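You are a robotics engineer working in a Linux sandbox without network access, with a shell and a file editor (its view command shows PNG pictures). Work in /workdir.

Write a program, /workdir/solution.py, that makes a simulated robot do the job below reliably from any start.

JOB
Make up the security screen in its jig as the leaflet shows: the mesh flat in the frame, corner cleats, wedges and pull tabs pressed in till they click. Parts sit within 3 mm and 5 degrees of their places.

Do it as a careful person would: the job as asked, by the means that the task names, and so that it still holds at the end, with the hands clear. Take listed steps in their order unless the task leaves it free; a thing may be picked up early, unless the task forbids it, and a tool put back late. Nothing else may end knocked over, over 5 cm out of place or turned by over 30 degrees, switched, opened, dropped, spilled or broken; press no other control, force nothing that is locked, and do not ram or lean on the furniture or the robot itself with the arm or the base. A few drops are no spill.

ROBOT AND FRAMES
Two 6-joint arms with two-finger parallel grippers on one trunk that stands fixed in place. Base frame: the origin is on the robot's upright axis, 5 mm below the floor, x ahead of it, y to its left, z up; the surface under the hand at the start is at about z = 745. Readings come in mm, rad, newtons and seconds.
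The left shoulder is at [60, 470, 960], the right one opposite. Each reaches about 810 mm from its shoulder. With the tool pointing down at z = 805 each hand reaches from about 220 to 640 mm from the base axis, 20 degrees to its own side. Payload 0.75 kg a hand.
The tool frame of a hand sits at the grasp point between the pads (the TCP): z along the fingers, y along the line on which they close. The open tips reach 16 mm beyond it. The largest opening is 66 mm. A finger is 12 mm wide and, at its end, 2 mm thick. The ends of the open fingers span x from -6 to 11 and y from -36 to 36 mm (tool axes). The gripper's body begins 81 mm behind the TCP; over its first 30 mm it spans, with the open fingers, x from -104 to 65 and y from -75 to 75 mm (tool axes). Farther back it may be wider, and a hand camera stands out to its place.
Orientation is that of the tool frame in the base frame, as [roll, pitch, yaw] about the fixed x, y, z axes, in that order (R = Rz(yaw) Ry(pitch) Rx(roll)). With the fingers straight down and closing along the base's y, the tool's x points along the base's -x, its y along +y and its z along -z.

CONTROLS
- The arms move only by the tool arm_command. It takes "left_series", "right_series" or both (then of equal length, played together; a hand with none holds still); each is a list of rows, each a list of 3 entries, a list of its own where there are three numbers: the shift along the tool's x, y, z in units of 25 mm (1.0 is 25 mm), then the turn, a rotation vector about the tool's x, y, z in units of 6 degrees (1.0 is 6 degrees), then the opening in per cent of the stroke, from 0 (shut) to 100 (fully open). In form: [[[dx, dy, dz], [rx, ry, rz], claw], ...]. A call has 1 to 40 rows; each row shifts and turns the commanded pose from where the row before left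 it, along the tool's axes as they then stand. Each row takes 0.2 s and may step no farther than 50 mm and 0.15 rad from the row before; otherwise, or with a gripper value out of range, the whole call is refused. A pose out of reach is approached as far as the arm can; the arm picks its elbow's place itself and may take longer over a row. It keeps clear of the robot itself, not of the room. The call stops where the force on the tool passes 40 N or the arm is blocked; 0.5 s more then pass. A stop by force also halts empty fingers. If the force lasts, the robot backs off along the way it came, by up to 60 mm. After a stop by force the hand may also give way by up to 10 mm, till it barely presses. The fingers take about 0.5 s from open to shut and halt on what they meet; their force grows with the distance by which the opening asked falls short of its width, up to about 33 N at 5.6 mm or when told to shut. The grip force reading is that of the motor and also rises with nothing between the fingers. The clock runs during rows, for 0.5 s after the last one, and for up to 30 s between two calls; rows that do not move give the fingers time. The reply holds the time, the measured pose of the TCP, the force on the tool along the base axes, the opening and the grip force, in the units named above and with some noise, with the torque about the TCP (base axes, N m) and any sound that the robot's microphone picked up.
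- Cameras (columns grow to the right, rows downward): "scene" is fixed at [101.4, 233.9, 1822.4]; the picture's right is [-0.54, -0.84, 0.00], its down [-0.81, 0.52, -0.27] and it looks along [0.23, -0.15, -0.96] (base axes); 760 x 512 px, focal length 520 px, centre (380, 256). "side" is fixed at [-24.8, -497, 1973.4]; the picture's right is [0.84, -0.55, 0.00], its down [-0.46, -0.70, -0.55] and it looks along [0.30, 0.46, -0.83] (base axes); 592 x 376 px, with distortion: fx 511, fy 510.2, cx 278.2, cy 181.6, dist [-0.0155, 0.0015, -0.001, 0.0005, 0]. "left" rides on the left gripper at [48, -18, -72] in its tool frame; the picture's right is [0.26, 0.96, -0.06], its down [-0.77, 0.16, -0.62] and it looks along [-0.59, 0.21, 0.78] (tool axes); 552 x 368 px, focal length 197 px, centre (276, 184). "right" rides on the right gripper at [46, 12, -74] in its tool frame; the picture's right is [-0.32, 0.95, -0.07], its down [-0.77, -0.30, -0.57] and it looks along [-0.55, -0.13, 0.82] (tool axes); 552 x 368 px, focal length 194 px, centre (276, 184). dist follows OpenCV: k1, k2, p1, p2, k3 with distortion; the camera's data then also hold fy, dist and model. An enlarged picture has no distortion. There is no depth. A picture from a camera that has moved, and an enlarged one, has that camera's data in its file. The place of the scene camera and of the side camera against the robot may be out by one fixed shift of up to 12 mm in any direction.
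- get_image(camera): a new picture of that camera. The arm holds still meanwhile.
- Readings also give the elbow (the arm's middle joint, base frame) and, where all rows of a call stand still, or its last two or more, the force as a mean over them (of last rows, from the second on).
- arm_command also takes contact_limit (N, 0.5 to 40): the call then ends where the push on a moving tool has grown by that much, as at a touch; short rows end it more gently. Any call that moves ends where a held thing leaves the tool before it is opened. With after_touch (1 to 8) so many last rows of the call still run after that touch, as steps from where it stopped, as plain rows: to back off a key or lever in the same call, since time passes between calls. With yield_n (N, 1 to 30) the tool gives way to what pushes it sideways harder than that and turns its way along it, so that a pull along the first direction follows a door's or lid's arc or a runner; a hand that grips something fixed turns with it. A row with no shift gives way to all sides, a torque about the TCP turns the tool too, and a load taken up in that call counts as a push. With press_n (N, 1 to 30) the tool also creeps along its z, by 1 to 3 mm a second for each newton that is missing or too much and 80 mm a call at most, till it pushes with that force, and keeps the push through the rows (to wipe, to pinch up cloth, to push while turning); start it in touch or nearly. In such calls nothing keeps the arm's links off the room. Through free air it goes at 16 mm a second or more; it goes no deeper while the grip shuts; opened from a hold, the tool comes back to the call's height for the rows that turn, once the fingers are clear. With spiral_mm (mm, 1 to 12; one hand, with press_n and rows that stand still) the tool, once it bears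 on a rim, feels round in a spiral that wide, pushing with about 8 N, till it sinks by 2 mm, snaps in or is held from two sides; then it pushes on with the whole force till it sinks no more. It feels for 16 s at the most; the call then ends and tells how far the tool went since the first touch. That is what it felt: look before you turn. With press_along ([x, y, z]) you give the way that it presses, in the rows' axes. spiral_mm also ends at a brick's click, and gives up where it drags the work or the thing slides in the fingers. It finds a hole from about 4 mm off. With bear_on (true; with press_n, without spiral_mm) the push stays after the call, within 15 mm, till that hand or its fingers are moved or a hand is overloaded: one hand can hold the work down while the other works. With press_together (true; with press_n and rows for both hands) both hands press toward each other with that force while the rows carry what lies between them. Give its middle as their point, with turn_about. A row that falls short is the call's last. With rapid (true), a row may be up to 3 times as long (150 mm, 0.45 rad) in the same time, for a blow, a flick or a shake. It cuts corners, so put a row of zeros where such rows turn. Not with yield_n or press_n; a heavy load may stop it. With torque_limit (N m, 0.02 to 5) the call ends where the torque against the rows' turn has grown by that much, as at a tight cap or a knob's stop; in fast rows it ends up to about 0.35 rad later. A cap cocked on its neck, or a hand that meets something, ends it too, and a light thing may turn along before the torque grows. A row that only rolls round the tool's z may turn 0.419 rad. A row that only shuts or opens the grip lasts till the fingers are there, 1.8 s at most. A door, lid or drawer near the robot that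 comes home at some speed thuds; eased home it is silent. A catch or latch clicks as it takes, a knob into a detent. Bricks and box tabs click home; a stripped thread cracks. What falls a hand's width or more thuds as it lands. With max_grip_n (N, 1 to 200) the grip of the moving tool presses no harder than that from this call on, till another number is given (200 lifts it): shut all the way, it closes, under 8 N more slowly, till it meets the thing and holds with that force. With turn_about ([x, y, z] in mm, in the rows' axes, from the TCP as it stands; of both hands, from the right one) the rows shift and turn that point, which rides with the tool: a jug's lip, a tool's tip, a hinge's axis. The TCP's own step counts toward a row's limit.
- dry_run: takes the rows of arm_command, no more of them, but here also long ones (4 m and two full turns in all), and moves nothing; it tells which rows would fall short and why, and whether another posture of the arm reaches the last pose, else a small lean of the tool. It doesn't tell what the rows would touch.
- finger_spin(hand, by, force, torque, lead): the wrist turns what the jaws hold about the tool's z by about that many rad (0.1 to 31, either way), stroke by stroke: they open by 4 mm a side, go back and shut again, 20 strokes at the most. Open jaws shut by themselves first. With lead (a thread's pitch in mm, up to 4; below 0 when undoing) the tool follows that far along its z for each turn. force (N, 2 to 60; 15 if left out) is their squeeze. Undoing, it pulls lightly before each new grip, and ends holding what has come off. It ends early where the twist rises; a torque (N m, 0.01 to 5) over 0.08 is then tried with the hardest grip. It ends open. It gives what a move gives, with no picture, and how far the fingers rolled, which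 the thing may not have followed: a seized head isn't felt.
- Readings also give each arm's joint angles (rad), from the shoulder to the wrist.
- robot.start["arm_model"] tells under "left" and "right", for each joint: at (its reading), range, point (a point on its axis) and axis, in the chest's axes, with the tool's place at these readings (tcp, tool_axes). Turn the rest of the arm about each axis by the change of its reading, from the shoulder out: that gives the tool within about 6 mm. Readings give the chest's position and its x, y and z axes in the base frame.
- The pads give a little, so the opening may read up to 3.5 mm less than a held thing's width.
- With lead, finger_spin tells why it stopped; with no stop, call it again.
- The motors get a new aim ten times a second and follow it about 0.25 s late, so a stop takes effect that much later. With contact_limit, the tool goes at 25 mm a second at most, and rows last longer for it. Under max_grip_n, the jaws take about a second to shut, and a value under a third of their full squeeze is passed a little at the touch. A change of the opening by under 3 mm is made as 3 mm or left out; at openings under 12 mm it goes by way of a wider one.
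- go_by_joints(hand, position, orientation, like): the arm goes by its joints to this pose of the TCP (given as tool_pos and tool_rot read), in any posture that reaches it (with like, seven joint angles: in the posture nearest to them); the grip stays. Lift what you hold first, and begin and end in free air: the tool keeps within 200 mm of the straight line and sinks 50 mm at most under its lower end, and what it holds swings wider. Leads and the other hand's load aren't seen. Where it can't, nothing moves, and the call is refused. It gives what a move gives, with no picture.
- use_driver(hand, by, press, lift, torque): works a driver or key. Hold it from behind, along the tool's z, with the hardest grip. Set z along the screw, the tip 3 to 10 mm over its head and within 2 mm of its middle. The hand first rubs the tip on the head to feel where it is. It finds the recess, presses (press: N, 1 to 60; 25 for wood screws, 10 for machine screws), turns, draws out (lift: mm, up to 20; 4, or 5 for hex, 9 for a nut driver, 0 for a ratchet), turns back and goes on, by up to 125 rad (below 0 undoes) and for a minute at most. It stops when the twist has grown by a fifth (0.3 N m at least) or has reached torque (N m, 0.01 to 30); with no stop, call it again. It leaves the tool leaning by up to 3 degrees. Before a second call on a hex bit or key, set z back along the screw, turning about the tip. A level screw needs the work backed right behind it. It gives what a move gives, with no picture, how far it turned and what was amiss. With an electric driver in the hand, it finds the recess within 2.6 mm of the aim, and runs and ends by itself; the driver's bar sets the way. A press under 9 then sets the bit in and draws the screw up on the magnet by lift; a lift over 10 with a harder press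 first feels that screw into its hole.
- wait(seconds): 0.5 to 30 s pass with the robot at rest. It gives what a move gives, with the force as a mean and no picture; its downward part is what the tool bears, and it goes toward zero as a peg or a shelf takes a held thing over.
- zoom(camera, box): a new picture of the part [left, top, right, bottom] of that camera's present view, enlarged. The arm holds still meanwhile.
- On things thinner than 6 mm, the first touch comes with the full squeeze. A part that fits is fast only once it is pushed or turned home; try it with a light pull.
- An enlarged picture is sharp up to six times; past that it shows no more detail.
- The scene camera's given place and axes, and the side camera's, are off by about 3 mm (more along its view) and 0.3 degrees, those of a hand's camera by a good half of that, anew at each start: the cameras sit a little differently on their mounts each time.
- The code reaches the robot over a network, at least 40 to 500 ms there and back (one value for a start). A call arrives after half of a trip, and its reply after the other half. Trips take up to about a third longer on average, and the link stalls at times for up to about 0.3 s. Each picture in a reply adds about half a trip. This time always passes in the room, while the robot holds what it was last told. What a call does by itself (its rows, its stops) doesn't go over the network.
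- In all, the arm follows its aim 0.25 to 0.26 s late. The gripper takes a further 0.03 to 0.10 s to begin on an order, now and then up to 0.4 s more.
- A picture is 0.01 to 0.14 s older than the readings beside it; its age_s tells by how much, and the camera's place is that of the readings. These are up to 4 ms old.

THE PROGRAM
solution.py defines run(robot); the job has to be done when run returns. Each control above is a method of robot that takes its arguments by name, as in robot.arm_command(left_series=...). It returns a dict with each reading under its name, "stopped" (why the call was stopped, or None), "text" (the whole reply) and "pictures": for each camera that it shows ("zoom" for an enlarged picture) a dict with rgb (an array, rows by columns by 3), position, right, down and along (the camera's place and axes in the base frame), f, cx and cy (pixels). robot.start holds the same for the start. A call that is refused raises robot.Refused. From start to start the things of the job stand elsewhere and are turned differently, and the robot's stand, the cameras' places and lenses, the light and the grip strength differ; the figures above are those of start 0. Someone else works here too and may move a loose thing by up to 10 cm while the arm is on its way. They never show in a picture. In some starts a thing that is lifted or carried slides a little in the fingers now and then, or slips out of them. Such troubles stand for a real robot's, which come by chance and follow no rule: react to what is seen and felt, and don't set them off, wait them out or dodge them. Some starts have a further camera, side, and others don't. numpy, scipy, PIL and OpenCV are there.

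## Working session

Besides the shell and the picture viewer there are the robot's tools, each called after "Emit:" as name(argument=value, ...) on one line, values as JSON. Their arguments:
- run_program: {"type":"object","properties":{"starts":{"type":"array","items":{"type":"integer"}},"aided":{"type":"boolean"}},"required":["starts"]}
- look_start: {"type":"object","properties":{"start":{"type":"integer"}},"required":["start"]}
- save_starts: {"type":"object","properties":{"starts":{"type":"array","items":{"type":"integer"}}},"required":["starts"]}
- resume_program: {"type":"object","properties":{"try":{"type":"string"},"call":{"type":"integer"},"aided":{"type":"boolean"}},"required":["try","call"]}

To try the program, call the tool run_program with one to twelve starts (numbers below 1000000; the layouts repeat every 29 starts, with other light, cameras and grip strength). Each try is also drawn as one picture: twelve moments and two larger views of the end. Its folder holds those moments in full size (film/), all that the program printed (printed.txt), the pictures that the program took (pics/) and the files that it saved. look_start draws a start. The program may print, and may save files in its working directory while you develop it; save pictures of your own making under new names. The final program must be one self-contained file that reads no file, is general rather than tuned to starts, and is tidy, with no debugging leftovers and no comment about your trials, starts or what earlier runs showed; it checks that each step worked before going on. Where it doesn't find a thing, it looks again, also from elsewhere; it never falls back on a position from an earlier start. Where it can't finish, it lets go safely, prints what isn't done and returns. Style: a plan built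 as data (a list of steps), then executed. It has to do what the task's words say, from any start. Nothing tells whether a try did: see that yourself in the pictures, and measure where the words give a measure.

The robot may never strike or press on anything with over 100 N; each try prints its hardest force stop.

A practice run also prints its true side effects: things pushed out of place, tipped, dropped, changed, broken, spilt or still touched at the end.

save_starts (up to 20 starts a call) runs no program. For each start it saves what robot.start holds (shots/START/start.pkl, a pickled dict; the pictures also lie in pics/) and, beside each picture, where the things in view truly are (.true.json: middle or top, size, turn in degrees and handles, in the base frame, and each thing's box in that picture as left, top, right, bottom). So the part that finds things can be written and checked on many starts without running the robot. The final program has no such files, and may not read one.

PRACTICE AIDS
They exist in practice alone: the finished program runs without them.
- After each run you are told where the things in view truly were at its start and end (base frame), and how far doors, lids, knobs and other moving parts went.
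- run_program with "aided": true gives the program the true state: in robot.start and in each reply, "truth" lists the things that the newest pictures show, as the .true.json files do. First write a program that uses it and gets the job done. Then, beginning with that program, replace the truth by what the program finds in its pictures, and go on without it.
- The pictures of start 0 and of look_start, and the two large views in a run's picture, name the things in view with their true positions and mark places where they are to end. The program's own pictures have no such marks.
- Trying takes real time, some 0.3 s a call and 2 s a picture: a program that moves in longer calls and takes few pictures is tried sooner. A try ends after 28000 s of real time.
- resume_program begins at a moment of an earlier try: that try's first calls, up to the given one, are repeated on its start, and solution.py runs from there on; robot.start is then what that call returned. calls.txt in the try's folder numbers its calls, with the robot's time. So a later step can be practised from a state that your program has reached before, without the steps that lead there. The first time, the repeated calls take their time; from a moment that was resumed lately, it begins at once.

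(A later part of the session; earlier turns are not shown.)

```bash
cd /workdir && cat src/e_kin.py src/f_arm.py
```

```text
# ---------------------------------------------------------------- kinematics

UPPER_ARM, CRANK, FOREARM, HAND = 305.85, 0.196, 300.0, 199.75
JOINT_LOW = np.array([-2.9, -1.7, 0.25, -2.9, 0.2, -2.9])
JOINT_HIGH = np.array([2.9, 1.168, 2.9, 2.9, 2.09, 2.9])
DOWN = np.diag([-1.0, 1, -1, 1])


def chain(side, joints):
    """The tool pose, and the twist about the tool's origin that each joint makes."""
    pose, origins, axes = shift(SHOULDERS[side]), [], []
    angles = joints + np.array([0, CRANK, -CRANK, 0, 0, 0])
    for angle, axis, length in zip(angles, (Z, Y, Y, Z, Y, Z), (0, UPPER_ARM, FOREARM, 0, 0, HAND)):
        origins.append(pose[:3, 3])
        axes.append(pose[:3, :3] @ axis)
        pose = pose @ turn(angle * axis) @ shift(length * Z)
    return pose, np.c_[np.cross(axes, pose[:3, 3] - origins), axes].T


def joints_of(side, poses):
    """The joint angles for one or many tool poses; the elbow is straight where they are out of reach."""
    wrist = poses[..., :3, 3] - HAND * poses[..., :3, 2] - SHOULDERS[side]
    x, y, z = np.moveaxis(wrist, -1, 0)
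    cosine = (x * x + y * y + z * z - UPPER_ARM ** 2 - FOREARM ** 2) / (2 * UPPER_ARM * FOREARM)
    waist, bend = np.arctan2(y, x), np.arccos(np.clip(cosine, -1, 1))
    lean = np.arctan2(np.hypot(x, y), z) - np.arctan2(FOREARM * np.sin(bend), UPPER_ARM + FOREARM * np.cos(bend))
    forearm = Rotation.from_euler('ZY', np.stack([waist, lean + bend], -1)).as_matrix()
    hand = np.swapaxes(forearm, -1, -2) @ poses[..., :3, :3]
    return np.stack([waist, lean - CRANK, bend + CRANK, np.arctan2(hand[..., 1, 2], hand[..., 0, 2]),
                     np.arccos(np.clip(hand[..., 2, 2], -1, 1)), np.arctan2(hand[..., 2, 1], -hand[..., 2, 0])], -1)


class Calibration:
    """Where the tool and its camera truly are for given joint readings; it learns from each picture."""
    OFFSETS, SAG, BASE, SCALE, CAMERA = slice(0, 6), slice(6, 9), slice(9, 15), 15, slice(16, 22)
    DOUBTS = np.r_[0.012, 0.012, 0.012, 0.04, 0.04, 0.05, [0.005] * 3, [8.0] * 3, [0.005] * 3, 0.006,
                   [1.6] * 3, [0.003] * 3]
    ANCHOR = np.array([480.0, 0.0, 760.0])

    def __init__(self, side, mount):
        self.side, self.mount = side, mount
        self.values, self.covariance = np.zeros(22), np.diag(self.DOUBTS ** 2)
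        self.last_place = self.ANCHOR

    def errors(self, joints, values):
        """True joint angles less their readings."""
        upper, fore = np.sin(joints[..., 1] + CRANK), np.sin(joints[..., 1] + joints[..., 2])
        errors = np.zeros_like(joints) + values[self.OFFSETS]
        loads = np.stack([upper, fore, np.sin(joints[..., [1, 2, 4]].sum(-1))], -1)
        errors[..., [1, 2, 4]] += loads * values[self.SAG]
        return errors

    def base(self, values):
        return twisted(np.eye(4), values[self.BASE], self.ANCHOR)

    def in_world(self, pose, values):
        return self.base(values) @ shift((pose[:3, 3] - self.ANCHOR) * values[self.SCALE]) @ pose

    def tool(self, joints):
        return self.in_world(chain(self.side, joints + self.errors(joints, self.values))[0], self.values)

    def camera_in_tool(self, values):
        return twisted(self.mount, values[self.CAMERA])

    def camera(self, joints, values):
        tool = chain(self.side, joints + self.errors(joints, values))[0]
        return self.in_world(tool @ self.camera_in_tool(values), values)

    def joints(self, poses):
        """The readings at which the tool truly has these poses."""
        poses = inv(self.base(self.values)) @ poses
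        poses[..., :3, 3] = self.ANCHOR + (poses[..., :3, 3] - self.ANCHOR) / (1 + self.values[self.SCALE])
        true = joints_of(self.side, poses)
        return true - self.errors(true - self.values[self.OFFSETS], self.values)

    def rates(self, camera, pivot):
        """The twist of a camera pose, given as a function of the values, for a change of each value."""
        pose, steps = camera(self.values), np.diag(self.DOUBTS * 0.01)
        return np.array([twist_between(pose, camera(self.values + step), pivot) / step.sum() for step in steps]).T

    def wander(self, place):
        """The scene camera's map is not quite true to scale, so it holds less well far from the last look."""
        self.covariance[9:12, 9:12] += np.eye(3) * (0.003 * np.linalg.norm(place - self.last_place)) ** 2
        self.last_place = place

    def learn(self, view, camera, pivot, landmarks, others, play=doubt_of(0.25, 0.08), least=0.45):
        """Corrects the values and the view's pose by where the landmarks show, given the play that they have.

        The match that is returned holds the motion that remains for the landmarks; it is None if they don't show.
        """
        rates = self.rates(camera, pivot)
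        doubt = 2 * rates @ self.covariance @ rates.T + play + doubt_of(0.7, 0.25)
        before = view.pose = camera(self.values)
        found = match([(view, others)], landmarks, pivot, doubt)
        if found.share < least or found.count < 15:
            return None
        seen = -twist_between(np.eye(4), found.motion, pivot)
        damping = np.linalg.inv(np.eye(6) + 0.2 * found.information @ play) * 0.2
        pull = damping @ (found.information + np.linalg.inv(doubt)) @ seen
        self.covariance = np.linalg.inv(np.linalg.inv(self.covariance) + rates.T @ damping @ found.information @ rates)
        self.values = self.values + self.covariance @ rates.T @ pull
        view.pose = camera(self.values)
        return found._replace(motion=view.pose @ inv(before) @ found.motion)


# ---------------------------------------------------------------- moving an arm

def stride(first, second):
    """The length of a step between two tool poses; a turn counts like the arc of a 330 mm lever."""
    twist = twist_between(first, second)
    return max(np.linalg.norm(twist[:3]), 330 * np.linalg.norm(twist[3:]))


class Arm:
    """One arm with its gripper and camera.  Poses are the tool's true ones, on the scene camera's map.

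    Friction makes each joint trail its command by a lag that depends on the way it last moved; the lags are
    learnt as the arm goes and added to the commands.
    """
    STROKE = 65.9
    FAST, BRISK, SLOW = 36.0, 15.0, 5.0
    HOOK = np.array([14, 26, 24, 24, 24, 26]) / 1000
    STIFFNESS = np.array([100, 260, 200, 25, 100, 18]) * 1000.0

    def __init__(self, robot, side):
        self.robot, self.side = robot, side
        self.reply = self.joints = self.width = None
        self.note(robot.start)
        self.aim, self.opening, self.adrift = chain(side, self.joints)[0], self.STROKE, True
        self.calibration = Calibration(side, inv(self.aim) @ View(robot.start['pictures'][side]).told)
        self.lags = np.array([[-5, -30, -13, -2, -3, -5], [5, -5, -2, 2, 3, 5]]) / 1000
        self.ways = np.zeros(6)
        self.load = self.load_in_tool = None

    def note(self, reply):
        pose = shift(reply[f'{self.side}_tool_pos'])
        pose[:3, :3] = Rotation.from_euler('xyz', reply[f'{self.side}_tool_rot']).as_matrix()
        self.reply, self.joints, self.width = reply, joints_of(self.side, pose), reply[f'{self.side}_grip_width']

    @property
    def pose(self):
        return self.calibration.tool(self.joints)

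    @property
    def fingers(self):
        return Body(finger_shape(round(2 * self.width) / 2), self.pose)

    def joints_for(self, pose):
        return np.clip(self.calibration.joints(pose), JOINT_LOW, JOINT_HIGH)

    def send(self, aims, **options):
        """Commands these poses one after the other; gives the reason if the robot stopped."""
        rows, claw = [], float(np.clip(100 * self.opening / self.STROKE, 0, 100))
        for aim in aims:
            count = int(stride(self.aim, aim) / 48) + 1
            for step in [twist_between(self.aim, aim) / count] * count:
                row, self.aim = inv(self.aim) @ twisted(self.aim, step), twisted(self.aim, step)
                rows.append([(row[:3, 3] / 25).tolist(), (rotvec(row) / (6 * DEG)).tolist(), claw])
        for first in range(0, len(rows), 40):
            self.note(self.robot.arm_command(**{f'{self.side}_series': rows[first:first + 40]}, **options))
            if self.reply['stopped']:
                self.aim, self.adrift = chain(self.side, self.joints + self.lags.mean(0))[0], True
                break
        return self.reply['stopped']

    def anchor(self):
        """Restates the commanded pose, which a stop leaves unknown.  The tool has to be in free air."""
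        if self.adrift:
            angles = Rotation.from_matrix(self.aim[:3, :3]).as_euler('xyz')
            with contextlib.suppress(self.robot.Refused):
                self.note(self.robot.go_by_joints(hand=self.side, position=self.aim[:3, 3].tolist(),
                                                  orientation=angles.tolist(), like=np.insert(self.joints, 2, 0).tolist()))
                self.adrift = False

    def follow(self, *legs):
        """Goes straight in joint space along legs of (joints, mm a row)."""
        start, aims = self.joints, []
        for end, pace in legs:
            poses = [chain(self.side, joints)[0] for joints in np.linspace(start, end, 5)]
            count = max(1, round(4 * max(map(stride, poses, poses[1:])) / pace))
            for joints in np.linspace(start, end, count + 1)[1:]:
                self.ways = np.clip(self.ways + (end - start) / count / 0.0015, -1, 1)
                lag = self.lags.mean(0) + self.ways * (self.lags[1] - self.lags[0]) / 2
                aims.append(chain(self.side, joints + lag)[0])
            start = end
        return self.send(aims)

    def arrive(self, pose, legs=()):
        """Comes down on the pose through free air with every joint on the move, and learns the lags from it."""
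        goal = self.joints_for(pose)
        back = self.joints_for(shift(14 * Z) @ pose) - goal
        rising = (back < 0.004).astype(int)
        hook = goal + (1 - 2 * rising) * np.maximum(np.abs(back), self.HOOK)
        stop = self.follow(*legs, (hook, self.BRISK), (hook, self.BRISK), (goal, 9.0))
        if stop:
            raise Trouble(f'the {self.side} arm was stopped: {stop}')
        change = joints_of(self.side, self.aim) - self.joints - self.lags[rising, range(6)]
        self.lags += np.clip(change, -0.015, 0.015) * np.where(rising == [[0], [1]], 0.6, 0.2)

    def settle(self, pose, points, tolerance):
        """Repeats the arrival until these points of the tool frame lie within the tolerance."""
        for attempt in range(6):
            if (apart(self.pose, pose, points) < np.multiply(tolerance, 1 + attempt / 6)).all():
                return
            self.arrive(pose)

    def glide(self, step, pace=SLOW):
        """Shifts the tool in a straight line; it may touch things on the way."""
        count = int(np.linalg.norm(step) / 25) + 1
        return self.follow(*((self.joints_for(shift(step * (k + 1) / count) @ self.pose), pace) for k in range(count)))

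    def sink(self, height):
        """Lowers the tool to this height, or till it bears lightly on something."""
        stop = self.glide((height - self.pose[2, 3]) * Z)
        for _ in range(2):
            if not stop and self.pose[2, 3] > height + 1.0:
                stop = self.send([shift(max(height - self.pose[2, 3], -2.5) * Z) @ self.aim])

    def push(self, force):
        """Bears on what the fingertips touch with this force and lets off again; tells whether it clicked."""
        pose, rates = chain(self.side, self.joints)
        give = rates.T @ np.r_[force, np.cross(pose[:3, :3] @ TIP, force)] / self.STIFFNESS
        start = joints_of(self.side, self.aim)
        self.send([chain(self.side, start + share * give)[0] for share in (0.25, 0.5, 0.7, 0.85, 1, 1, 1, 0.6, 0.3, 0)])
        return 'click' in self.reply['text'].lower()

    def grip(self, opening, **options):
        self.opening = opening
        self.send([self.aim] * 2, **options)

    def picture(self):
        view = View(self.robot.get_image(camera=self.side)['pictures'][self.side])
        self.joints = joints_of(self.side, view.told @ inv(self.calibration.mount))
        view.pose = self.camera(self.calibration.values)
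        self.calibration.wander(self.pose[:3, 3])
        return view

    def camera(self, values):
        return self.calibration.camera(self.joints, values)

    def learn_fingers(self, view):
        """Finds the camera's place on the gripper from how it sees the fingers."""
        tips, roots = (Body(finger_shape(self.width, FINGER_SECTIONS[k:k + 2]), np.eye(4)) for k in (0, 1))
        self.calibration.learn(view, self.calibration.camera_in_tool, TIP, [tips], [roots], doubt_of(0.5, 0.2))
```

```bash
cd /workdir && cat src/g_plan.py src/h_work.py
```

```text
# ---------------------------------------------------------------- choosing grips, ways and resting places

# pose: of the tool in the part's frame; opening: before the fingers shut; depth: of the fingertips below the top.
Grip = namedtuple('Grip', 'pose width opening depth cost')
Hold = namedtuple('Hold', 'cost arm grip pose')
Move = namedtuple('Move', 'cost arm thing grip goal final')
LEANS = (0, 10, -10, 20, -20, 28, -28, 35, -35, 41, -41, 46, -46)
RELEASE_ROOM, RELAY_COST = 7.0, 2.0


def pinches(spots, width, depth, rolls=(0,), yaw=0.0, leans=LEANS, room=11.0):
    """Grips across a part; a spot is the point between the lowest corners of the fingertips, with its cost."""
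    grips = []
    for (*spot, cost), lean, roll, flip in itertools.product(spots, leans, rolls, (0, np.pi)):
        rise = width / 2 * np.sin(abs(roll) * DEG) + 5 * np.sin(abs(lean) * DEG)
        pose = (shift(spot + rise * Z) @ turn(yaw * Z) @ turn(roll * DEG * X) @ turn(lean * DEG * Y)
                @ turn(flip * Z) @ DOWN @ shift(-TIP))
        camera_low = max(0, -pose[2, 0])
        grips.append(Grip(pose, width, width + room, depth,
                          cost + (lean / 45) ** 2 + 2 * camera_low ** 2 + abs(roll) / 6))
    return grips


def spots_along(offsets, y, z, lever):
    return [(way * x, y, z, (x / lever) ** 2) for x in offsets for way in SIDES[:1 + bool(x)]]


@functools.lru_cache(maxsize=None)
def upright_grips(name, scale):
    """The grips on a part that stands as it does in the screen."""
    if 'bar' in name:
        offsets = scale * np.array((0, 20, 38, 60, 76) if 'long' in name else (0, 14, 30, 46))
        return pinches(spots_along(offsets, BAR_WIDTH / 2 * scale, 2.0, 50), BAR_WIDTH * scale, 12 * scale,
                       (0, 6, -6, 11, -11))
    if 'wedge' in name:
        offsets = scale * np.array((0, 25, 50, 70, 90) if 'long' in name else (0, 22, 45))
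        return pinches(spots_along(offsets, 0, 6.5 * scale, 70), 16 * scale, 8.5 * scale, (0, 7, -7, 14, -14))
    if name == 'cleat':
        spots = [(x * scale, 7.75 * scale, 7.3 * scale, ((x - 22) / 25) ** 2) for x in (25, 33, 41)]
        return [grip for legs, yaw in ((spots, 0), ([(y, x, z, cost) for x, y, z, cost in spots], np.pi / 2))
                for grip in pinches(legs, 15 * scale, 8.5 * scale, (0, 7, -7, 14, -14), yaw)]
    return [grip for width, yaw, cost in ((7, 0, 0), (26, np.pi / 2, 0.3))
            for grip in pinches([(0, 0, 16 * scale, cost)], width * scale, 13 * scale, yaw=yaw)]


def toppled_grips(thing, scale):
    """For a thing that lies on another face: that face, grips to carry it, grips to roll it on, and the next face."""
    roll = np.arctan2(thing.pose[2, 1], thing.pose[2, 2]) / DEG
    if thing.kind.name == 'tab':
        faces, spots = (90, 8), [(0, 5.5 * scale, 1.2, 0)]
        sets = [pinches(spots, 32 * scale, 13 * scale, yaw=np.pi / 2, leans=leans)
                for leans in ((0, 15, -15, 30, -30), (-42,))]
    elif 'wedge' in thing.kind.name:
        # The faces before and after, the width, and the tool's roll for rolling on.
        *faces, width, tilt = min(((49, 0, 17, 35), (90, 49, 15, 12), (180, 100, 16, 35)), key=lambda r: abs(r[0] - roll))
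        offsets = scale * np.array((0, 25, 45))
        sets = [pinches(spots_along(offsets, 0, 1.8, 70), width * scale, 15 * scale, (0, 8, -8)),
                pinches(spots_along(offsets, 0, 1.8, 70), width * scale, 15 * scale, (tilt,), leans=(0, 10, -10), room=7)]
    else:
        faces, sets = (roll, 0), [[], []]
    before, after = rolled(*faces)
    frame = inv(lying(thing.kind.shape, before, 0, 0, 0, 0))
    return before, *([grip._replace(pose=frame @ grip.pose) for grip in grips] for grips in sets), after


def strain(arm, poses):
    """How awkward these tool poses are for the arm; infinite out of its reach."""
    joints = arm.calibration.joints(poses)
    room = np.minimum(joints - JOINT_LOW, JOINT_HIGH - joints) / (0.4, 0.17, 0.45, 1.4, 0.25, 0.6)
    return np.where((room > 0.1).all(-1), 1.5 * (np.maximum(1 - room, 0) ** 2).sum(-1), np.inf)


def hand_fits(pose, opening, obstacles):
    """Whether the fingers and the gripper keep clear of the table and the obstacles."""
    parts = ((GRIPPER, 6.0), (finger_shape(round(opening)), -1.0))
    return (all(apply(pose, shape.corners)[:, 2].min() > TABLE_HEIGHT + least for shape, least in parts)
            and all(gap(Body(shape, pose), obstacles, 8.0) > least for shape, least in parts))


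def alike(kind, pose):
    """The poses that look the same as this one."""
    return [pose, pose @ HALF_TURN][:1 + kind.symmetric]


def holds(arms, poses, grips, obstacles, room, most=40):
    """The best ways to hold a thing that has one of the poses, with this much more opening than for the pick."""
    found, table = [], np.array([grip.pose for grip in grips]).reshape(-1, 4, 4)
    for arm, pose in itertools.product(arms, poses) if grips else ():
        found += [Hold(cost + grip.cost, arm, grip, pose) for cost, grip in zip(strain(arm, pose @ table), grips)]
    found = sorted((hold for hold in found if hold.cost < np.inf), key=lambda hold: hold.cost)
    fitting = (hold for hold in found if hand_fits(hold.pose @ hold.grip.pose, hold.grip.opening + room, obstacles))
    return list(itertools.islice(fitting, most))


def relay(bench, thing, grips, arms, face, later):
    """The best move that lays the thing down on the face, such that one of the later holds can take it there."""
    obstacles = bench.bodies(thing)
    first = holds(arms, [thing.pose], grips, obstacles, 1.0)
    places, crowding = bench.free_places(thing, face)
    if not (first and later and len(places)):
        return None
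    costs = [np.array([hold.cost + 0.5 * strain(hold.arm, places @ hold.grip.pose) for hold in group])
             for group in (first, later)]
    bounds, best = crowding + costs[0].min(0) + costs[1].min(0), None

    def fitting(group, column, place):
        order = [k for k in np.argsort(column)[:8] if column[k] < np.inf]
        return next(((column[k], group[k]) for k in order
                     if hand_fits(place @ group[k].grip.pose, group[k].grip.opening, obstacles)), (np.inf, None))

    for k in np.argsort(bounds)[:600]:
        if bounds[k] + RELAY_COST + 0.2 > (best.cost if best else 1e9):
            break
        (cost, hold), (more, _) = (fitting(group, table[:, k], places[k]) for group, table in zip((first, later), costs))
        cost += more + crowding[k] + RELAY_COST
        if cost < (best.cost if best else np.inf):
            best = Move(cost, hold.arm, thing, hold.grip, places[k], False)
    return best


def next_move(bench, arms, things, seat):
    """The best move that takes one of the things to the seat, or to where it can be taken there from; or None."""
    kind, moves = things[0].kind, []
    grips = upright_grips(kind.name, bench.scale)
    seating = [hold for arm in arms for hold in holds([arm], alike(kind, seat), grips, bench.bodies(*things), -4.0, 60)]
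    upright = [thing for thing in things if thing.pose[2, 2] > 0.9]
    for thing, (cost, arm, grip, goal) in itertools.product(upright, seating):
        cost += 0.5 * strain(arm, thing.pose @ grip.pose)
        if cost < np.inf and hand_fits(thing.pose @ grip.pose, grip.opening + 1, bench.bodies(thing)):
            moves.append(Move(cost, arm, thing, grip, goal, True))
    seating = sorted(seating, key=lambda hold: hold.cost)[:40]
    for thing in things:
        if seating and any(move.cost < seating[0].cost + RELAY_COST + 0.5 for move in moves):
            break
        if thing in upright:
            move = relay(bench, thing, grips, arms, np.eye(4), seating)
        else:
            thing.pose = max(alike(kind, thing.pose), key=lambda pose: pose[2, 1])
            face, carrying, rolling, next_face = toppled_grips(thing, bench.scale)
            later = [Hold(grip.cost + RELAY_COST, arm, grip, None) for arm in arms for grip in rolling]
            move = (relay(bench, thing, rolling, arms, next_face, seating if next_face[2, 2] > 0.9 else later)
                    or relay(bench, thing, carrying, arms, face, later))
        moves += [move] if move else []
    return min(moves, key=lambda move: move.cost, default=None)


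def route(arm, goal, obstacles):
    """The lowest way through the air to above the goal, as legs for the arm."""
    carried = [Body(GRIPPER, np.eye(4)), Body(finger_shape(Arm.STROKE), np.eye(4))]
    carried += [Body(arm.load.kind.shape, arm.load_in_tool)] if arm.load else []

    def lowest(pose):
        return min(apply(pose @ place, shape.corners)[:, 2].min() for shape, place in carried) - TABLE_HEIGHT

    def room(pose):
        return min(lowest(pose), *(gap(Body(shape, pose @ place), obstacles) for shape, place in carried))

    trials = []
    for drawn_in, height in itertools.product((0, 0.25, 0.5), (55, 85, 130)):
        up, over = (arm.joints_for(shift(max(height - lowest(pose), 0) * Z) @ pose) for pose in (arm.pose, goal))
        middle = np.clip((up + over) / 2 + drawn_in * np.array([0, -0.6, 1, 0, -0.4, 0]), JOINT_LOW, JOINT_HIGH)
        samples = np.vstack([np.linspace(up, middle, 8), np.linspace(middle, over, 8)[1:]])
        trials.append((min(room(arm.calibration.tool(joints)) for joints in samples), up, middle, over))
        if trials[-1][0] > 15:
            break
    _, up, middle, over = max(trials, key=lambda trial: trial[0])
    return [(up, Arm.BRISK), (middle, Arm.FAST), (over, Arm.FAST)]


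# ---------------------------------------------------------------- the work

Step = namedtuple('Step', 'title kind place action')
PADS = np.array([(x, y, 15.0) for x in (-25, 30) for y in (-15, 15)])


def frame_side(quarter, inward=0.0, up=0.0, along=0.0):
    """A pose on one side of the frame, in the jig's frame; side 0 is the near one, and they count leftward round."""
    half, reach = (FRAME_LONG, FRAME_SHORT)[::SIDES[quarter % 2]]
    return turn(quarter * np.pi / 2 * Z) @ shift(along * half, inward - reach, up)


class Fitter:
    """Carries out the steps of the plan with whichever arm suits."""

    def __init__(self, robot):
        self.robot, self.bench = robot, Bench(robot)
        self.arms = [Arm(robot, side) for side in SHOULDERS]
        self.parked, self.calibrated = set(), set()

    def seat_of(self, step):
        return self.bench.jig @ shift((self.bench.scale - 1) * step.place[:3, 3]) @ step.place

    # ---- getting about

    def park(self, arm):
        if arm not in self.parked:
            way = np.sign(SHOULDERS[arm.side][1])
            pose = shift(190, way * 660, 1030) @ turn(way * 0.9 * Z) @ DOWN
            arm.follow(*route(arm, pose, self.bench.bodies(arm.load)))
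            arm.anchor()
            self.parked.add(arm)

    def travel(self, arm, pose):
        for other in self.arms:
            if other is not arm:
                self.park(other)
        self.parked.discard(arm)
        arm.anchor()
        arm.arrive(pose, route(arm, pose, self.bench.bodies(arm.load)))

    # ---- looking

    def survey(self):
        for arm in self.arms:
            self.park(arm)
        self.bench.survey()

    def surroundings(self, arm, *but):
        if arm.load:
            arm.load.pose = arm.pose @ arm.load_in_tool
        return [arm.fingers, *self.bench.bodies(*but)]

    def look(self, arm, *but):
        """A picture from the hand, placed by the jig and the parts that are known to sit in it."""
        view, bench = arm.picture(), self.bench
        if np.linalg.norm((arm.pose - bench.jig)[:2, 3]) < 240:
            seated = [thing for thing in bench.things if thing.seat and thing not in but and thing.kind.name != 'mesh']
            landmarks = [bench.fixtures['jig'], *(thing.body for thing in seated)]
            others = [body for body in self.surroundings(arm, *seated) if body is not landmarks[0]]
            arm.calibration.learn(view, arm.camera, arm.pose[:3, 3], landmarks, others, least=0.4)
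        return view

    def calibrate(self, arm):
        """Looks at the jig in several postures of the wrist."""
        if arm in self.calibrated:
            return
        x, y = self.bench.jig[:2, 3] - SHOULDERS[arm.side][:2]
        near = min(np.hypot(x, y) - 60, 540)
        arm.opening = Arm.STROKE
        postures = ((-60, 0, 110, 20, 0, 0), (0, 50, 85, 25, 15, 60), (-20, -50, 80, 5, -15, -60),
                    (20, 0, 75, 30, -15, 10), (0, 0, 75, 0, 10, 120))
        for out, aside, up, lean, roll, spin in postures:
            self.travel(arm, shift(*SHOULDERS[arm.side][:2], self.bench.jig[2, 3]) @ turn(np.arctan2(y, x) * Z)
                        @ shift(near + out, aside, up) @ turn(DEG * np.array([roll, -lean, 0])) @ turn(spin * DEG * Z) @ DOWN)
            arm.learn_fingers(self.look(arm))
        self.calibrated.add(arm)

    def refind(self, arm, thing):
        """Finds a loose thing with the hand's camera."""
        view = self.look(arm, thing)
        found = arm.calibration.learn(view, arm.camera, thing.middle, [thing.body], self.surroundings(arm, thing),
                                      thing.doubt, 0.35)
        if not found:
            raise Trouble(f'the {thing.kind.name} is not where it was')
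        thing.pose = found.motion @ thing.pose

    def watch_load(self, arm, slack=1.0):
        """Finds where the load sits in the fingers."""
        view, thing = self.look(arm), arm.load
        others = self.surroundings(arm, thing)
        doubt = slack ** 2 * doubt_of((0.5, 0.3, 0.5), (1.5, 0.8, 0.5), arm.pose)
        found = match([(view, others)], [thing.body], apply(arm.pose, TIP - 4 * Z), doubt)
        thing.pose = found.motion @ thing.pose
        arm.load_in_tool = inv(arm.pose) @ thing.pose

    # ---- handling

    def pick(self, arm, thing, grip):
        self.calibrate(arm)
        arm.opening = grip.opening
        self.travel(arm, shift((grip.depth + 28) * Z) @ thing.pose @ grip.pose)
        for _ in range(2):
            self.refind(arm, thing)
            arm.settle(shift((grip.depth + 5) * Z) @ thing.pose @ grip.pose, PADS, (1.2, 1.2, 2.0))
        arm.sink((thing.pose @ grip.pose)[2, 3])
        arm.grip(0)
        if not -4.5 < arm.width - grip.width < 3:
            raise Trouble(f'the fingers missed the {thing.kind.name}')
        arm.load, arm.load_in_tool = thing, inv(arm.pose) @ thing.pose
        arm.load_in_tool[1, 3] -= (arm.load_in_tool @ grip.pose @ shift(TIP))[1, 3]
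        arm.glide(35 * Z, 9.0)
        self.watch_load(arm, 3.0)

    def bring(self, arm, goal, height, slack=1.0):
        """Holds the load at this height exactly above the goal."""
        corners = arm.load.kind.shape.corners
        self.travel(arm, shift((height + 18) * Z) @ goal @ inv(arm.load_in_tool))
        above = shift(height * Z) @ goal
        for attempt in range(5):
            self.watch_load(arm, 1.0 if attempt else 2.0)
            if (apart(arm.load.pose, above, corners) < slack * np.array([0.7, 0.7, 1.8])).all():
                break
            arm.settle(above @ inv(arm.load_in_tool), apply(arm.load_in_tool, corners), slack * np.array([0.5, 0.5, 1.5]))

    def release(self, arm):
        arm.load.pose, arm.load = arm.pose @ arm.load_in_tool, None
        arm.grip(arm.width + RELEASE_ROOM + 1)
        arm.glide(30 * Z, 8.0)

    def set_down(self, arm, goal):
        thing = arm.load
        self.bring(arm, goal, 6.0, 3.0)
        arm.sink(arm.pose[2, 3] + TABLE_HEIGHT - apply(thing.pose, thing.kind.shape.corners)[:, 2].min() - 0.8)
        self.release(arm)
        face = min(thing.kind.faces, key=lambda face: np.linalg.norm((face - goal)[2, :3]))
        thing.pose = lying(thing.kind.shape, face, *thing.middle[:2], heading(thing.pose), TABLE_HEIGHT)
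        thing.doubt = doubt_of((2.5, 2.5, 0.7), (2, 1, 3), turn(heading(thing.pose) * Z))

    def insert(self, arm, step, goal):
        thing = arm.load
        goal = goal @ shift(0, -1.2 * (step.kind == 'short bar'), 0)
        self.bring(arm, goal, 19.0 if step.kind == 'short bar' else 13.0)
        arm.sink(arm.pose[2, 3] + (goal - thing.pose)[2, 3])
        self.watch_load(arm, 2.0)
        self.release(arm)

    def fit(self, step):
        seat = self.seat_of(step)
        while True:
            loose = [thing for thing in self.bench.of_kind(step.kind) if not thing.seat]
            move = next_move(self.bench, self.arms, loose, seat)
            try:
                self.pick(move.arm, move.thing, move.grip)
            except Trouble as trouble:
                print(trouble)
                self.bench.things.remove(move.thing)
                self.survey()
                continue
            if move.final:
                self.insert(move.arm, step, move.goal)
                return move
            self.set_down(move.arm, move.goal)
```

```bash
cd /workdir && rm -rf runs/014_start0/pics && for f in dev/env.py dev/rec.py dev/dbg.py dev/x2.py dev/t_plan.py tools/build.py tools/show.py tools/mont.py; do echo "#### $f"; cat $f; done; df -h /workdir | tail -1; ls start0 start0/pics shots dev/bench | head -80
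```

```text
#### dev/env.py
import sys,glob,pickle,time,os
os.environ.setdefault('OMP_NUM_THREADS','1');os.environ.setdefault('OPENBLAS_NUM_THREADS','1')
sys.path.insert(0,'/workdir/tools')
from common import loadpic,log8,S8,truth,Image
for f in sorted(glob.glob('/workdir/src/*.py')): exec(compile(open(f).read(),f,'exec'))
np.set_printoptions(linewidth=200,suppress=True,precision=2)
def overlay(view,bodies,others=(),g=0.7,im=None,col=(0,255,255)):
    if im is None: im=np.ascontiguousarray((255*(view.rgb/255.)**g).astype('uint8'))
    e=visible_edges(view,bodies,list(others))
    if len(e.points)==0: return im
    pl,ev=edge_peaks(view,e,3,2); ok=((abs(pl)<1.2*e.blur[:,None])&(ev>.3)).any(1)
    for u,o in zip(view.project(e.points)[0],ok): cv2.circle(im,(int(u[0]*16),int(u[1]*16)),12,col if o else (255,0,0),-1,cv2.LINE_AA,4)
    return im
def sheet(ims,cols=3,w=480,out='/tmp/a.png'):
    h=int(w*ims[0].shape[0]/ims[0].shape[1]); ims=[cv2.resize(i,(w,h),interpolation=cv2.INTER_AREA) for i in ims]
    while len(ims)%cols: ims.append(ims[0]*0)
    Image.fromarray(np.vstack([np.hstack(ims[k:k+cols]) for k in range(0,len(ims),cols)])).save(out)
def label(im,t): cv2.putText(im,t,(4,16),0,.55,(0,0,0),3);cv2.putText(im,t,(4,16),0,.55,(255,255,0),1); return im
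def readpose(s,h):
    T=shift(np.array(s[h+'_tool_pos'],float));T[:3,:3]=Rotation.from_euler('xyz',s[h+'_tool_rot']).as_matrix();return T
class FakeScene:
    def __init__(s,i):
        L=log8(i); s.L=L
        s.full=[l for l in L if l[0]=='pic' and l[2]=='full'][0]; s.truth=pickle.load(open('/workdir/dev/truth%d.pkl'%i,'rb')); s.full=s.full[4]
        T=[l[1]['rgb'].astype('f4') for l in L if l[0]=='tile']; F=cv2.resize(s.full['rgb'].astype('f4'),(2280,1536))
        for k in range(9):
            r=F[k//3*512:][:512,k%3*760:][:,:760]; T[k]=T[k]*np.median((r+1)/(T[k]+1))
        s.big=np.vstack([np.hstack(T[k:k+3]) for k in(0,3,6)]); s.n=0
    def get_image(s,camera): return {'pictures':{'scene':s.full}}
    def zoom(s,camera,box):
        s.n+=1; l,t,r,b=box; k=760/(r-l); p=dict(s.full); p.update(f=p['f']*k,cx=(p['cx']-l)*k,cy=(p['cy']-t)*k)
        M=np.array([[3/k,0,3*l+1.5/k-.5],[0,3/k,3*t+1.5/k-.5]])
        p['rgb']=np.clip(cv2.warpAffine(s.big,M,(760,512),flags=cv2.WARP_INVERSE_MAP|cv2.INTER_CUBIC),0,255).astype('u1')
        return {'pictures':{'zoom':p}}
def loadbench(i):
    s,F,T=pickle.load(open('/workdir/dev/bench/bench%d.pkl'%i,'rb')); b=Bench(None); b.scale=s; b.kinds=part_kinds(s)
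    b.fixtures={k:Body({'jig':Shape(jig_solids(),s),'leaflet':Shape(leaflet_solids()),'rest':Shape(rest_solids())}[k],v) for k,v in F.items()}
    b.things=[Thing(b.kinds[n],p,doubt_of(1,1)) for n,p in T if abs(p[1,3])<590 or p[1,3]>0]; b.footprints=np.vstack([apply(p,s.corners) for s,p in [b.fixtures['jig']]+[t.body for t in b.things]]); return b
#### dev/rec.py
import pickle,traceback,time
_run=run; _match=match; LOG=[]
def match(sights,bodies,pivot,doubt):
    m=_match(sights,bodies,pivot,doubt); t=twist_between(np.eye(4),m.motion,pivot)
    LOG.append(('match',traceback.extract_stack()[-3].name+'.'+traceback.extract_stack()[-2].name,m.share,m.count,t)); return m
class Rec:
    def __init__(s,r): s.r=r; s.start=r.start; s.Refused=r.Refused; s.n=0; LOG.append(('start',s.strip(r.start)))
    def strip(s,r):
        d=dict(r)
        if d.get('pictures'): d['pictures']={k:{a:(cv2.imencode('.png',np.asarray(b))[1] if a=='rgb' else b) for a,b in p.items()} for k,p in d['pictures'].items()}
        return d
    def __getattr__(s,name):
        def call(**k):
            s.n+=1; who=[f.name for f in traceback.extract_stack()[-7:-1]]
            try: r=getattr(s.r,name)(**k)
            except s.r.Refused as e: LOG.append(('call',s.n,name,k,str(e),who)); raise
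            LOG.append(('call',s.n,name,k,s.strip(r),who)); return r
        return call
def run(robot):
    try: _run(Rec(robot))
    finally: pickle.dump(LOG,open('log.pkl','wb'))
#### dev/dbg.py
import pickle,os
np.set_printoptions(linewidth=200,suppress=True,precision=1)
def note(*a): LOG.append(('note',' '.join(str(x) for x in a)))
def tw(a,b,about=None):
    t=twist_between(a,b,about); return np.r_[t[:3],t[3:]/DEG]
_arr=Arm.arrive
def arrive(s,pose,*a,**k):
    _arr(s,pose,*a,**k); LOG.append(('move','arrive %s lag %s'%(tw(pose,s.pose),((joints_of(s.side,s.aim)-s.joints)*1000).round().astype(int))))
Arm.arrive=arrive
_gl=Arm.glide
def glide(s,step,*a,**k):
    p=shift(step)@s.pose; r=_gl(s,step,*a,**k); LOG.append(('move','glide %s err %s'%(step,tw(p,s.pose)))); return r
Arm.glide=glide
def save_state(f):
    b=f.bench
    A=[({k:v for k,v in vars(a).items() if k not in('robot','calibration','load','reply')},vars(a.calibration),a in f.parked,a in f.calibrated,b.things.index(a.load) if a.load else None) for a in f.arms]
    T=[{**vars(t),'kind':t.kind.name,'seat':t.seat and tuple(t.seat)} for t in b.things]
    LOG.append(('state',pickle.dumps((A,T,b.footprints,b.scale,{k:v.pose for k,v in b.fixtures.items()}))))
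def load_state(f,run,call):
    n=0
    for l in pickle.load(open('/workdir/runs/%s/log.pkl'%run,'rb')):
        if l[0]=='call': n=l[1]
        if l[0]=='state' and n==call: A,T,fp,s,F=pickle.loads(l[1])
    b=f.bench; b.footprints=fp; b.scale=s; b.kinds=part_kinds(s)
    b.fixtures={k:Body({'jig':Shape(jig_solids(),s),'leaflet':Shape(leaflet_solids()),'rest':Shape(rest_solids())}[k],v) for k,v in F.items()}
    b.things=[]
    for d in T:
        t=Thing(None,None,None); vars(t).update(d); t.kind=b.kinds[t.kind]
        if t.seat: t.seat=([st for st in globals().get('PLAN',[]) if st.title==t.seat[0]] or [Step(*t.seat)])[0]
        b.things.append(t)
    for a,(v,c,p,k,ld) in zip(f.arms,A):
        vars(a).update(v); vars(a.calibration).update(c); a.load=None if ld is None else b.things[ld]
        if p: f.parked.add(a)
        if k: f.calibrated.add(a)
    if hasattr(f.robot,'strip'): f.robot.n=call
def extra(r): return [r['stopped']]+[t for t in r['text'].split('\n') if not t.startswith(('left','right','chest','time'))]
#### dev/x2.py
def run(robot):
    f=Fitter(robot); b=f.bench
    for a in f.arms: f.park(a)
    b.find_jig(); f.survey()
    steps=[Step('','long bar',frame_side(k),0) for k in(2,0)]+[Step('','short bar',frame_side(k),0) for k in(1,3)]+[Step('','cleat',frame_side(k,0,6.2,-1),0) for k in (0,3,1,2)]
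    for n,st in enumerate(steps):
        seat=f.seat_of(st); note('STEP',st.kind); mv=f.fit(st); arm=mv.arm; th=mv.thing; t=tw(seat,th.pose)
        th.doubt=doubt_of(1.5,1.5); f.refind(arm,th); print(st.kind,t,tw(seat,th.pose)); th.seat=st
        th.pose=mv.goal; save_state(f)
        if st.kind=='cleat':
            spot=apply(seat,[(10,10,15.6),(25,8,15.6),(10,10,15.6),(10,10,15.6)][n-4]); P=arm.pose.copy(); P[:3,3]+=spot-apply(P,TIP)
            arm.grip(0); arm.settle(shift(8*Z)@P,PADS,(1.,1.,2)); arm.glide((P-arm.pose)[2,3]*Z-Z); note(' touch',tw(P,arm.pose)[:3])
            start=joints_of(arm.side,arm.aim); pose,rates=chain(arm.side,arm.joints)
            for F in (3,6,10,14,18,22,26,30):
                arm.send([chain(arm.side,start+rates.T@np.r_[-F*Z,np.cross(pose[:3,:3]@TIP,-F*Z)]/Arm.STIFFNESS)[0]]*2)
                note(' ',F,tw(P,arm.pose,spot)[:3],arm.reply[arm.side+'_force'])
                if arm.reply['stopped'] or 'click' in arm.reply['text']: break
            print(F,extra(arm.reply))
            arm.glide(35*Z,8.); f.refind(arm,th); print(' after',tw(seat,th.pose)); th.pose=mv.goal; save_state(f)
#### dev/t_plan.py
exec(open('/workdir/dev/env.py').read())
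class R: pass
for i in map(int,sys.argv[1:]):
    b=loadbench(i); r=R(); r.start=pickle.load(open('/workdir/shots/%d/start.pkl'%i,'rb')); f=Fitter(r); f.bench=b; out=[]; t0=time.time()
    steps=[('long bar',frame_side(k)) for k in(2,0)]+[('short bar',frame_side(k)) for k in(1,3)]+[('cleat',frame_side(k,0,6.2,-1)) for k in range(4)]+[('mesh',shift(0,0,11.4))]+[('long wedge',frame_side(k,24.1,7)) for k in(2,0)]+[('short wedge',frame_side(k,24.1,7)) for k in(1,3)]+[('tab',frame_side(k,8.6,6.2)) for k in(1,3)]
    for kind,pl in steps:
        st=Step('',kind,pl,0); seat=f.seat_of(st); T=[t for t in b.of_kind(kind) if not t.seat]; txt=''.join(w[0] for w in kind.split()).upper()+':'
        for hop in range(5):
            if not T: break
            mv=next_move(b,f.arms,T,seat) if kind!='mesh' else None
            if not mv: txt+='XXX'*(kind!='mesh'); T[0].pose=seat; T[0].seat=st; break
            txt+=mv.arm.side[0]+('%.0f'%mv.grip.cost if mv.grip.cost>1 else ''); mv.thing.pose=mv.goal
            if mv.final: mv.thing.seat=st; break
            if mv.goal[2,2]>.9: mv.thing.pose=lying(mv.thing.kind.shape,np.eye(4),*mv.thing.middle[:2],heading(mv.goal),TABLE_HEIGHT)
        out.append(txt)
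    print(i,' '.join(out),'%.0fs'%(time.time()-t0),flush=True)
#### tools/build.py
import sys,glob
src=''.join(open(f).read() for f in sorted(glob.glob('/workdir/src/*.py')))
for f in sys.argv[1:]: src+='\n\n'+open(f).read()
compile(src,'solution.py','exec'); open('/workdir/solution.py','w').write(src); print(len(src.splitlines()),'lines')
#### tools/show.py
import pickle,sys,numpy as np,glob
np.set_printoptions(linewidth=200,suppress=True,precision=1)
L=pickle.load(open(glob.glob('/workdir/runs/%s*/log.pkl'%sys.argv[1])[0] if '_' not in sys.argv[1] else '/workdir/runs/%s/log.pkl'%sys.argv[1],'rb')); a,b=(int(x) for x in (sys.argv[2:4] or (0,99999))); n=0; mode=sys.argv[4] if len(sys.argv)>4 else 'nm'
for l in L:
    if l[0]=='call': n=l[1]
    if not a<=n<=b: continue
    if l[0]=='note' and 'n' in mode or l[0]=='move' and 'v' in mode: print(n,l[1])
    if l[0]=='state' and 's' in mode: print(n,'state')
    if l[0]=='match' and 'm' in mode: print(n,'  ',l[1],'%.2f/%d'%l[2:4],np.r_[l[4][:3],np.degrees(l[4][3:])])
    if l[0]=='call':
        r=l[4]
        if isinstance(r,str): print(n,'REFUSED',l[2],r); continue
        extra=[t for t in r['text'].split('\n') if not t.startswith(('left_','right_','chest','time','left joints allow','right joints allow'))] if l[2] in('arm_command','go_by_joints') else []
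        if extra or r.get('stopped'): print(n,l[2],r.get('stopped'),extra)
        if 'c' in mode and l[2]=='arm_command':
            h='left' if 'left_series' in l[3] else 'right'; print(n,'.'.join(l[5][-4:-1]),h[0],len(l[3][h+'_series']),r['time'],r[h+'_tool_pos'],'F',r[h+'_force'],'w',r[h+'_grip_width'])
#### tools/mont.py
import sys,os
import numpy as np
from PIL import Image, ImageDraw
def mont(files,out,cols=2,scale=1.0,g=1.0):
    ims=[Image.open(f).convert('RGB') for f in files]
    if g!=1: ims=[Image.fromarray((255*(np.array(i)/255.)**g).astype('uint8')) for i in ims]
    ims=[i.resize((int(i.width*scale),int(i.height*scale)),Image.LANCZOS) for i in ims]
    w=max(i.width for i in ims);h=max(i.height for i in ims)
    W=Image.new('RGB',(w*cols,h*((len(ims)+cols-1)//cols)))
    d=ImageDraw.Draw(W)
    for j,im in enumerate(ims):
        W.paste(im,((j%cols)*w,(j//cols)*h)); d.text(((j%cols)*w+3,(j//cols)*h+3),files[j].split('/')[-1],fill=(255,255,0))
    W.save(out)
if __name__=='__main__':
    mont(sys.argv[4:],sys.argv[1],int(sys.argv[2]),float(sys.argv[3]),float(os.environ.get('G',1)))
/dev/vda        252G  2.3G   79G   3% /
dev/bench:
bench0.pkl
bench1.pkl
bench10.pkl
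bench11.pkl
bench12.pkl
bench14.pkl
bench3.pkl
bench4.pkl
bench5.pkl
bench7.pkl
bench8.pkl
bench9.pkl

shots:
0
1
10
11
12
13
14
2
3
4
5
6
7
8
9

start0:
pics

start0/pics:
000_left.json
000_left.png
000_right.json
000_right.png
000_scene.json
000_scene.png
000_side.json
000_side.png
```

View /workdir/start0/pics/000_scene.png

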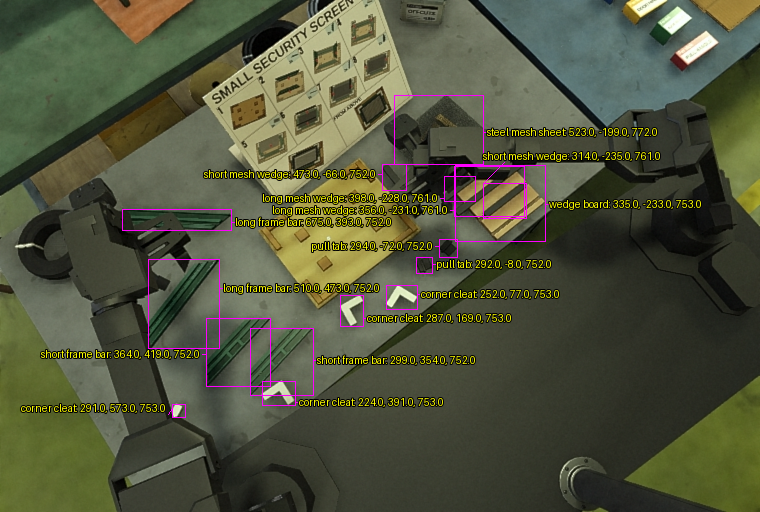

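```bash
cd /workdir && ls runs/014_start0 runs/014_start1 && python3 tools/show.py 014_start1 0 9999 n | cut -c1-220 | head -120
```

```text
runs/014_start0:
calls.txt
film
film.png
printed.txt
solution.py

runs/014_start1:
calls.txt
film
film.png
log.pkl
pics
printed.txt
solution.py
24 STEP long bar
87 STEP long bar
127 STEP short bar
136 arm_command stopped in row 4 (left hand): the held thing left the tool; the commanded pose is now the measured one ['stopped in row 4 (left hand): the held thing left the tool; the commanded pose is now the measured 
200 STEP short bar
225 STEP cleat
251  touch [-0.3  0.3  0.6]
252   3 [-0.2  0.3  0.5] [-2.3, 2.1, 8.1]
253   6 [-0.1  0.2  0.3] [3.9, -3.9, 12.7]
254   10 [-0.3  0.6  0.2] [-2.0, 1.0, 15.1]
255   14 [-0.5  0.5  0.1] [2.2, -3.2, 17.2]
256 arm_command None ['heard: snap']
256   18 [-0.5  0.5 -0.6] [0.6, -0.5, 22.9]
257   22 [-0.6  0.6 -0.6] [0.2, -0.5, 23.0]
258   26 [-0.6  0.4 -0.7] [5.1, -3.7, 26.6]
259   30 [-0.7  0.5 -0.7] [0.5, 0.6, 33.1]
261 STEP cleat
284  touch [ 1.4 -0.1  6.4]
285   3 [ 1.9 -0.2  6.2] [2.4, -3.3, 12.3]
286   6 [ 1.9 -0.3  6.2] [2.0, -2.8, 16.4]
287   10 [ 2.  -0.2  6.1] [-4.5, 3.0, 19.2]
288   14 [ 2.1 -0.1  6.1] [-5.6, 4.5, 22.9]
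289   18 [ 2.2 -0.2  5.9] [3.1, -1.7, 27.2]
290   22 [ 2.2 -0.3  5.8] [8.9, -7.1, 30.4]
291   26 [ 2.2 -0.4  5.7] [7.2, -4.1, 36.3]
292 arm_command stopped in row 2 (left hand): the force on the tool passed its limit at 43 N (the readings are from after the stop); the commanded pose is now the measured one ['stops so far: 1, the hardest at 43 N', 'st
292   30 [2.1 0.5 7.1] [-4.1, 3.4, 1.0]
293 arm_command None ['stops so far: 1, the hardest at 43 N']
```

```bash
cd /workdir && head -c 2500 runs/014_start0/printed.txt; echo; sed -n 95,200p runs/014_start0/calls.txt | cut -c1-160 | head -110; grep -il click -r runs/*/printed.txt runs/*/calls.txt | head
```

```text
long bar [-0.1 -0.1  0.7  0.2  0.4 -0.1] [ 0.1  0.1  0.3 -0.1  0.4 -0. ]
long bar [-0.  -0.1  0.5 -0.1  0.2  0. ] [ 0.5 -0.6  0.4 -0.2  0.1  0.1]
short bar [ 1.  -0.1  1.5 -0.  -1.1  0.1] [ 0.6  0.4  0.6  0.3 -0.8  0.2]
short bar [ 0.6  0.6  0.6 -0.2 -0.2  0.1] [ 0.9  0.6  0.7 -0.2 -0.9  0.2]
cleat [ 0.3  0.5  1.5 -0.3 -0.2 -0.3] [ 0.3 -0.1  1.   0.1  0.6 -0.3]
30 [None]
 after [-0.6  1.   0.1  0.  -0.2 -0.4]
the cleat is not where it was
cleat [ 0.8  0.   1.9 -1.  -0.2  0.1] [-0.4  0.3  3.1  2.1 -0.3  0. ]
30 [None]
 after [-0.3  1.2  0.4  0.2  0.   0.4]
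cleat [ 0.4 -0.3  3.3 -1.5 -1.3  0. ] [ 0.6 -0.4  2.8 -1.5 -1.4  0.2]
30 [None]
 after [ 0.   0.  -0.3  0.1 -0.3  0.1]
the fingers missed the cleat
the fingers missed the cleat
the fingers missed the cleat
the fingers missed the cleat
the fingers missed the cleat
the fingers missed the cleat
the fingers missed the cleat
the fingers missed the cleat
the fingers missed the cleat
the cleat is not where it was
the cleat is not where it was
the left arm was stopped: stopped in row 13 (left hand): the force on the tool passed its limit at 40 N (the readings are from after the stop); the commanded pose is now the measured one
the left arm was stopped: stopped in row 10 (left hand): the force on the tool passed its limit at 48 N (the readings are from after the stop); the commanded pose is now the measured one
the left arm was stopped: stopped in row 8 (left hand): the force on the tool passed its limit at 94 N (the readings are from after the stop); the commanded pose is now the measured one
the left arm was stopped: stopped in row 8 (left hand): the force on the tool passed its limit at 57 N (the readings are from after the stop); the commanded pose is now the measured one
the left arm was stopped: stopped in row 8 (left hand): the force on the tool passed its limit at 71 N (the readings are from after the stop); the commanded pose is now the measured one
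the left arm was stopped: stopped in row 8 (left hand): the force on the tool passed its limit at 66 N (the readings are from after the stop); the commanded pose is now the measured one
the left arm was stopped: stopped in row 8 (left hand): the force on the tool passed its limit at 63 N (the readings are from after the stop); the commanded pose is now the measured one
the left arm was stopped: stopped in row 8 (left hand): the force on the tool passed its limit at 62 N (the readings are from after the stop); the commanded pose is now the measured one
the left
95 168.5 s get_image
96 173.8 s arm_command
97 174.0 s get_image
98 175.8 s arm_command
99 175.9 s get_image
100 177.8 s arm_command
101 179.0 s arm_command
102 180.3 s arm_command
103 181.8 s arm_command
104 181.9 s get_image
105 187.0 s arm_command
106 187.1 s get_image
107 188.9 s arm_command
108 190.6 s arm_command
109 192.3 s arm_command
110 193.9 s arm_command
111 194.1 s get_image
112 195.9 s arm_command
113 196.0 s get_image
114 197.4 s arm_command
115 198.9 s arm_command
116 199.0 s get_image
117 204.1 s arm_command
118 204.2 s get_image
119 206.1 s arm_command
120 206.2 s get_image
121 207.9 s arm_command
122 209.2 s arm_command
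123 210.6 s arm_command
124 210.8 s get_image
125 216.0 s arm_command
126 216.2 s get_image
127 217.9 s arm_command
128 218.1 s get_image
129 219.6 s arm_command
130 220.5 s arm_command
131 221.4 s arm_command
132 221.5 s get_image
133 223.1 s arm_command
134 224.5 s arm_command
135 224.7 s get_image
136 226.2 s arm_command
137 227.9 s arm_command
138 228.9 s arm_command
139 230.0 s arm_command
140 231.1 s arm_command
141 232.1 s arm_command
142 233.2 s arm_command
143 234.3 s arm_command
144 235.3 s arm_command
145 236.4 s arm_command
146 237.4 s arm_command
147 239.1 s arm_command
148 239.3 s get_image
149 243.8 s arm_command
150 243.9 s get_image
151 249.9 s arm_command
152 250.0 s get_image
153 251.8 s zoom
154 258.5 s arm_command
155 258.6 s get_image
156 260.4 s arm_command
157 260.5 s get_image
158 262.1 s arm_command
159 263.3 s arm_command
160 264.8 s arm_command
161 264.9 s get_image
162 269.1 s arm_command
163 269.3 s get_image
164 271.2 s arm_command
165 271.4 s get_image
166 272.7 s arm_command
167 273.6 s arm_command
168 274.4 s arm_command
169 274.6 s get_image
170 276.1 s arm_command
171 277.6 s arm_command
172 277.8 s get_image
173 279.3 s arm_command
174 280.9 s arm_command
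175 282.0 s arm_command
176 283.1 s arm_command
177 284.1 s arm_command
178 285.2 s arm_command
179 286.3 s arm_command
180 287.3 s arm_command
181 288.4 s arm_command
182 289.5 s arm_command
183 290.5 s arm_command
184 292.2 s arm_command
185 292.4 s get_image
186 298.4 s arm_command
187 298.6 s get_image
188 300.3 s arm_command
189 301.7 s arm_command
190 301.9 s get_image
191 303.4 s arm_command
192 304.6 s arm_command
193 306.1 s arm_command
194 306.3 s get_image
195 315.1 s arm_command
196 315.2 s get_image
197 317.4 s arm_command
198 319.3 s arm_command
199 321.2 s arm_command
200 321.3 s get_image
```

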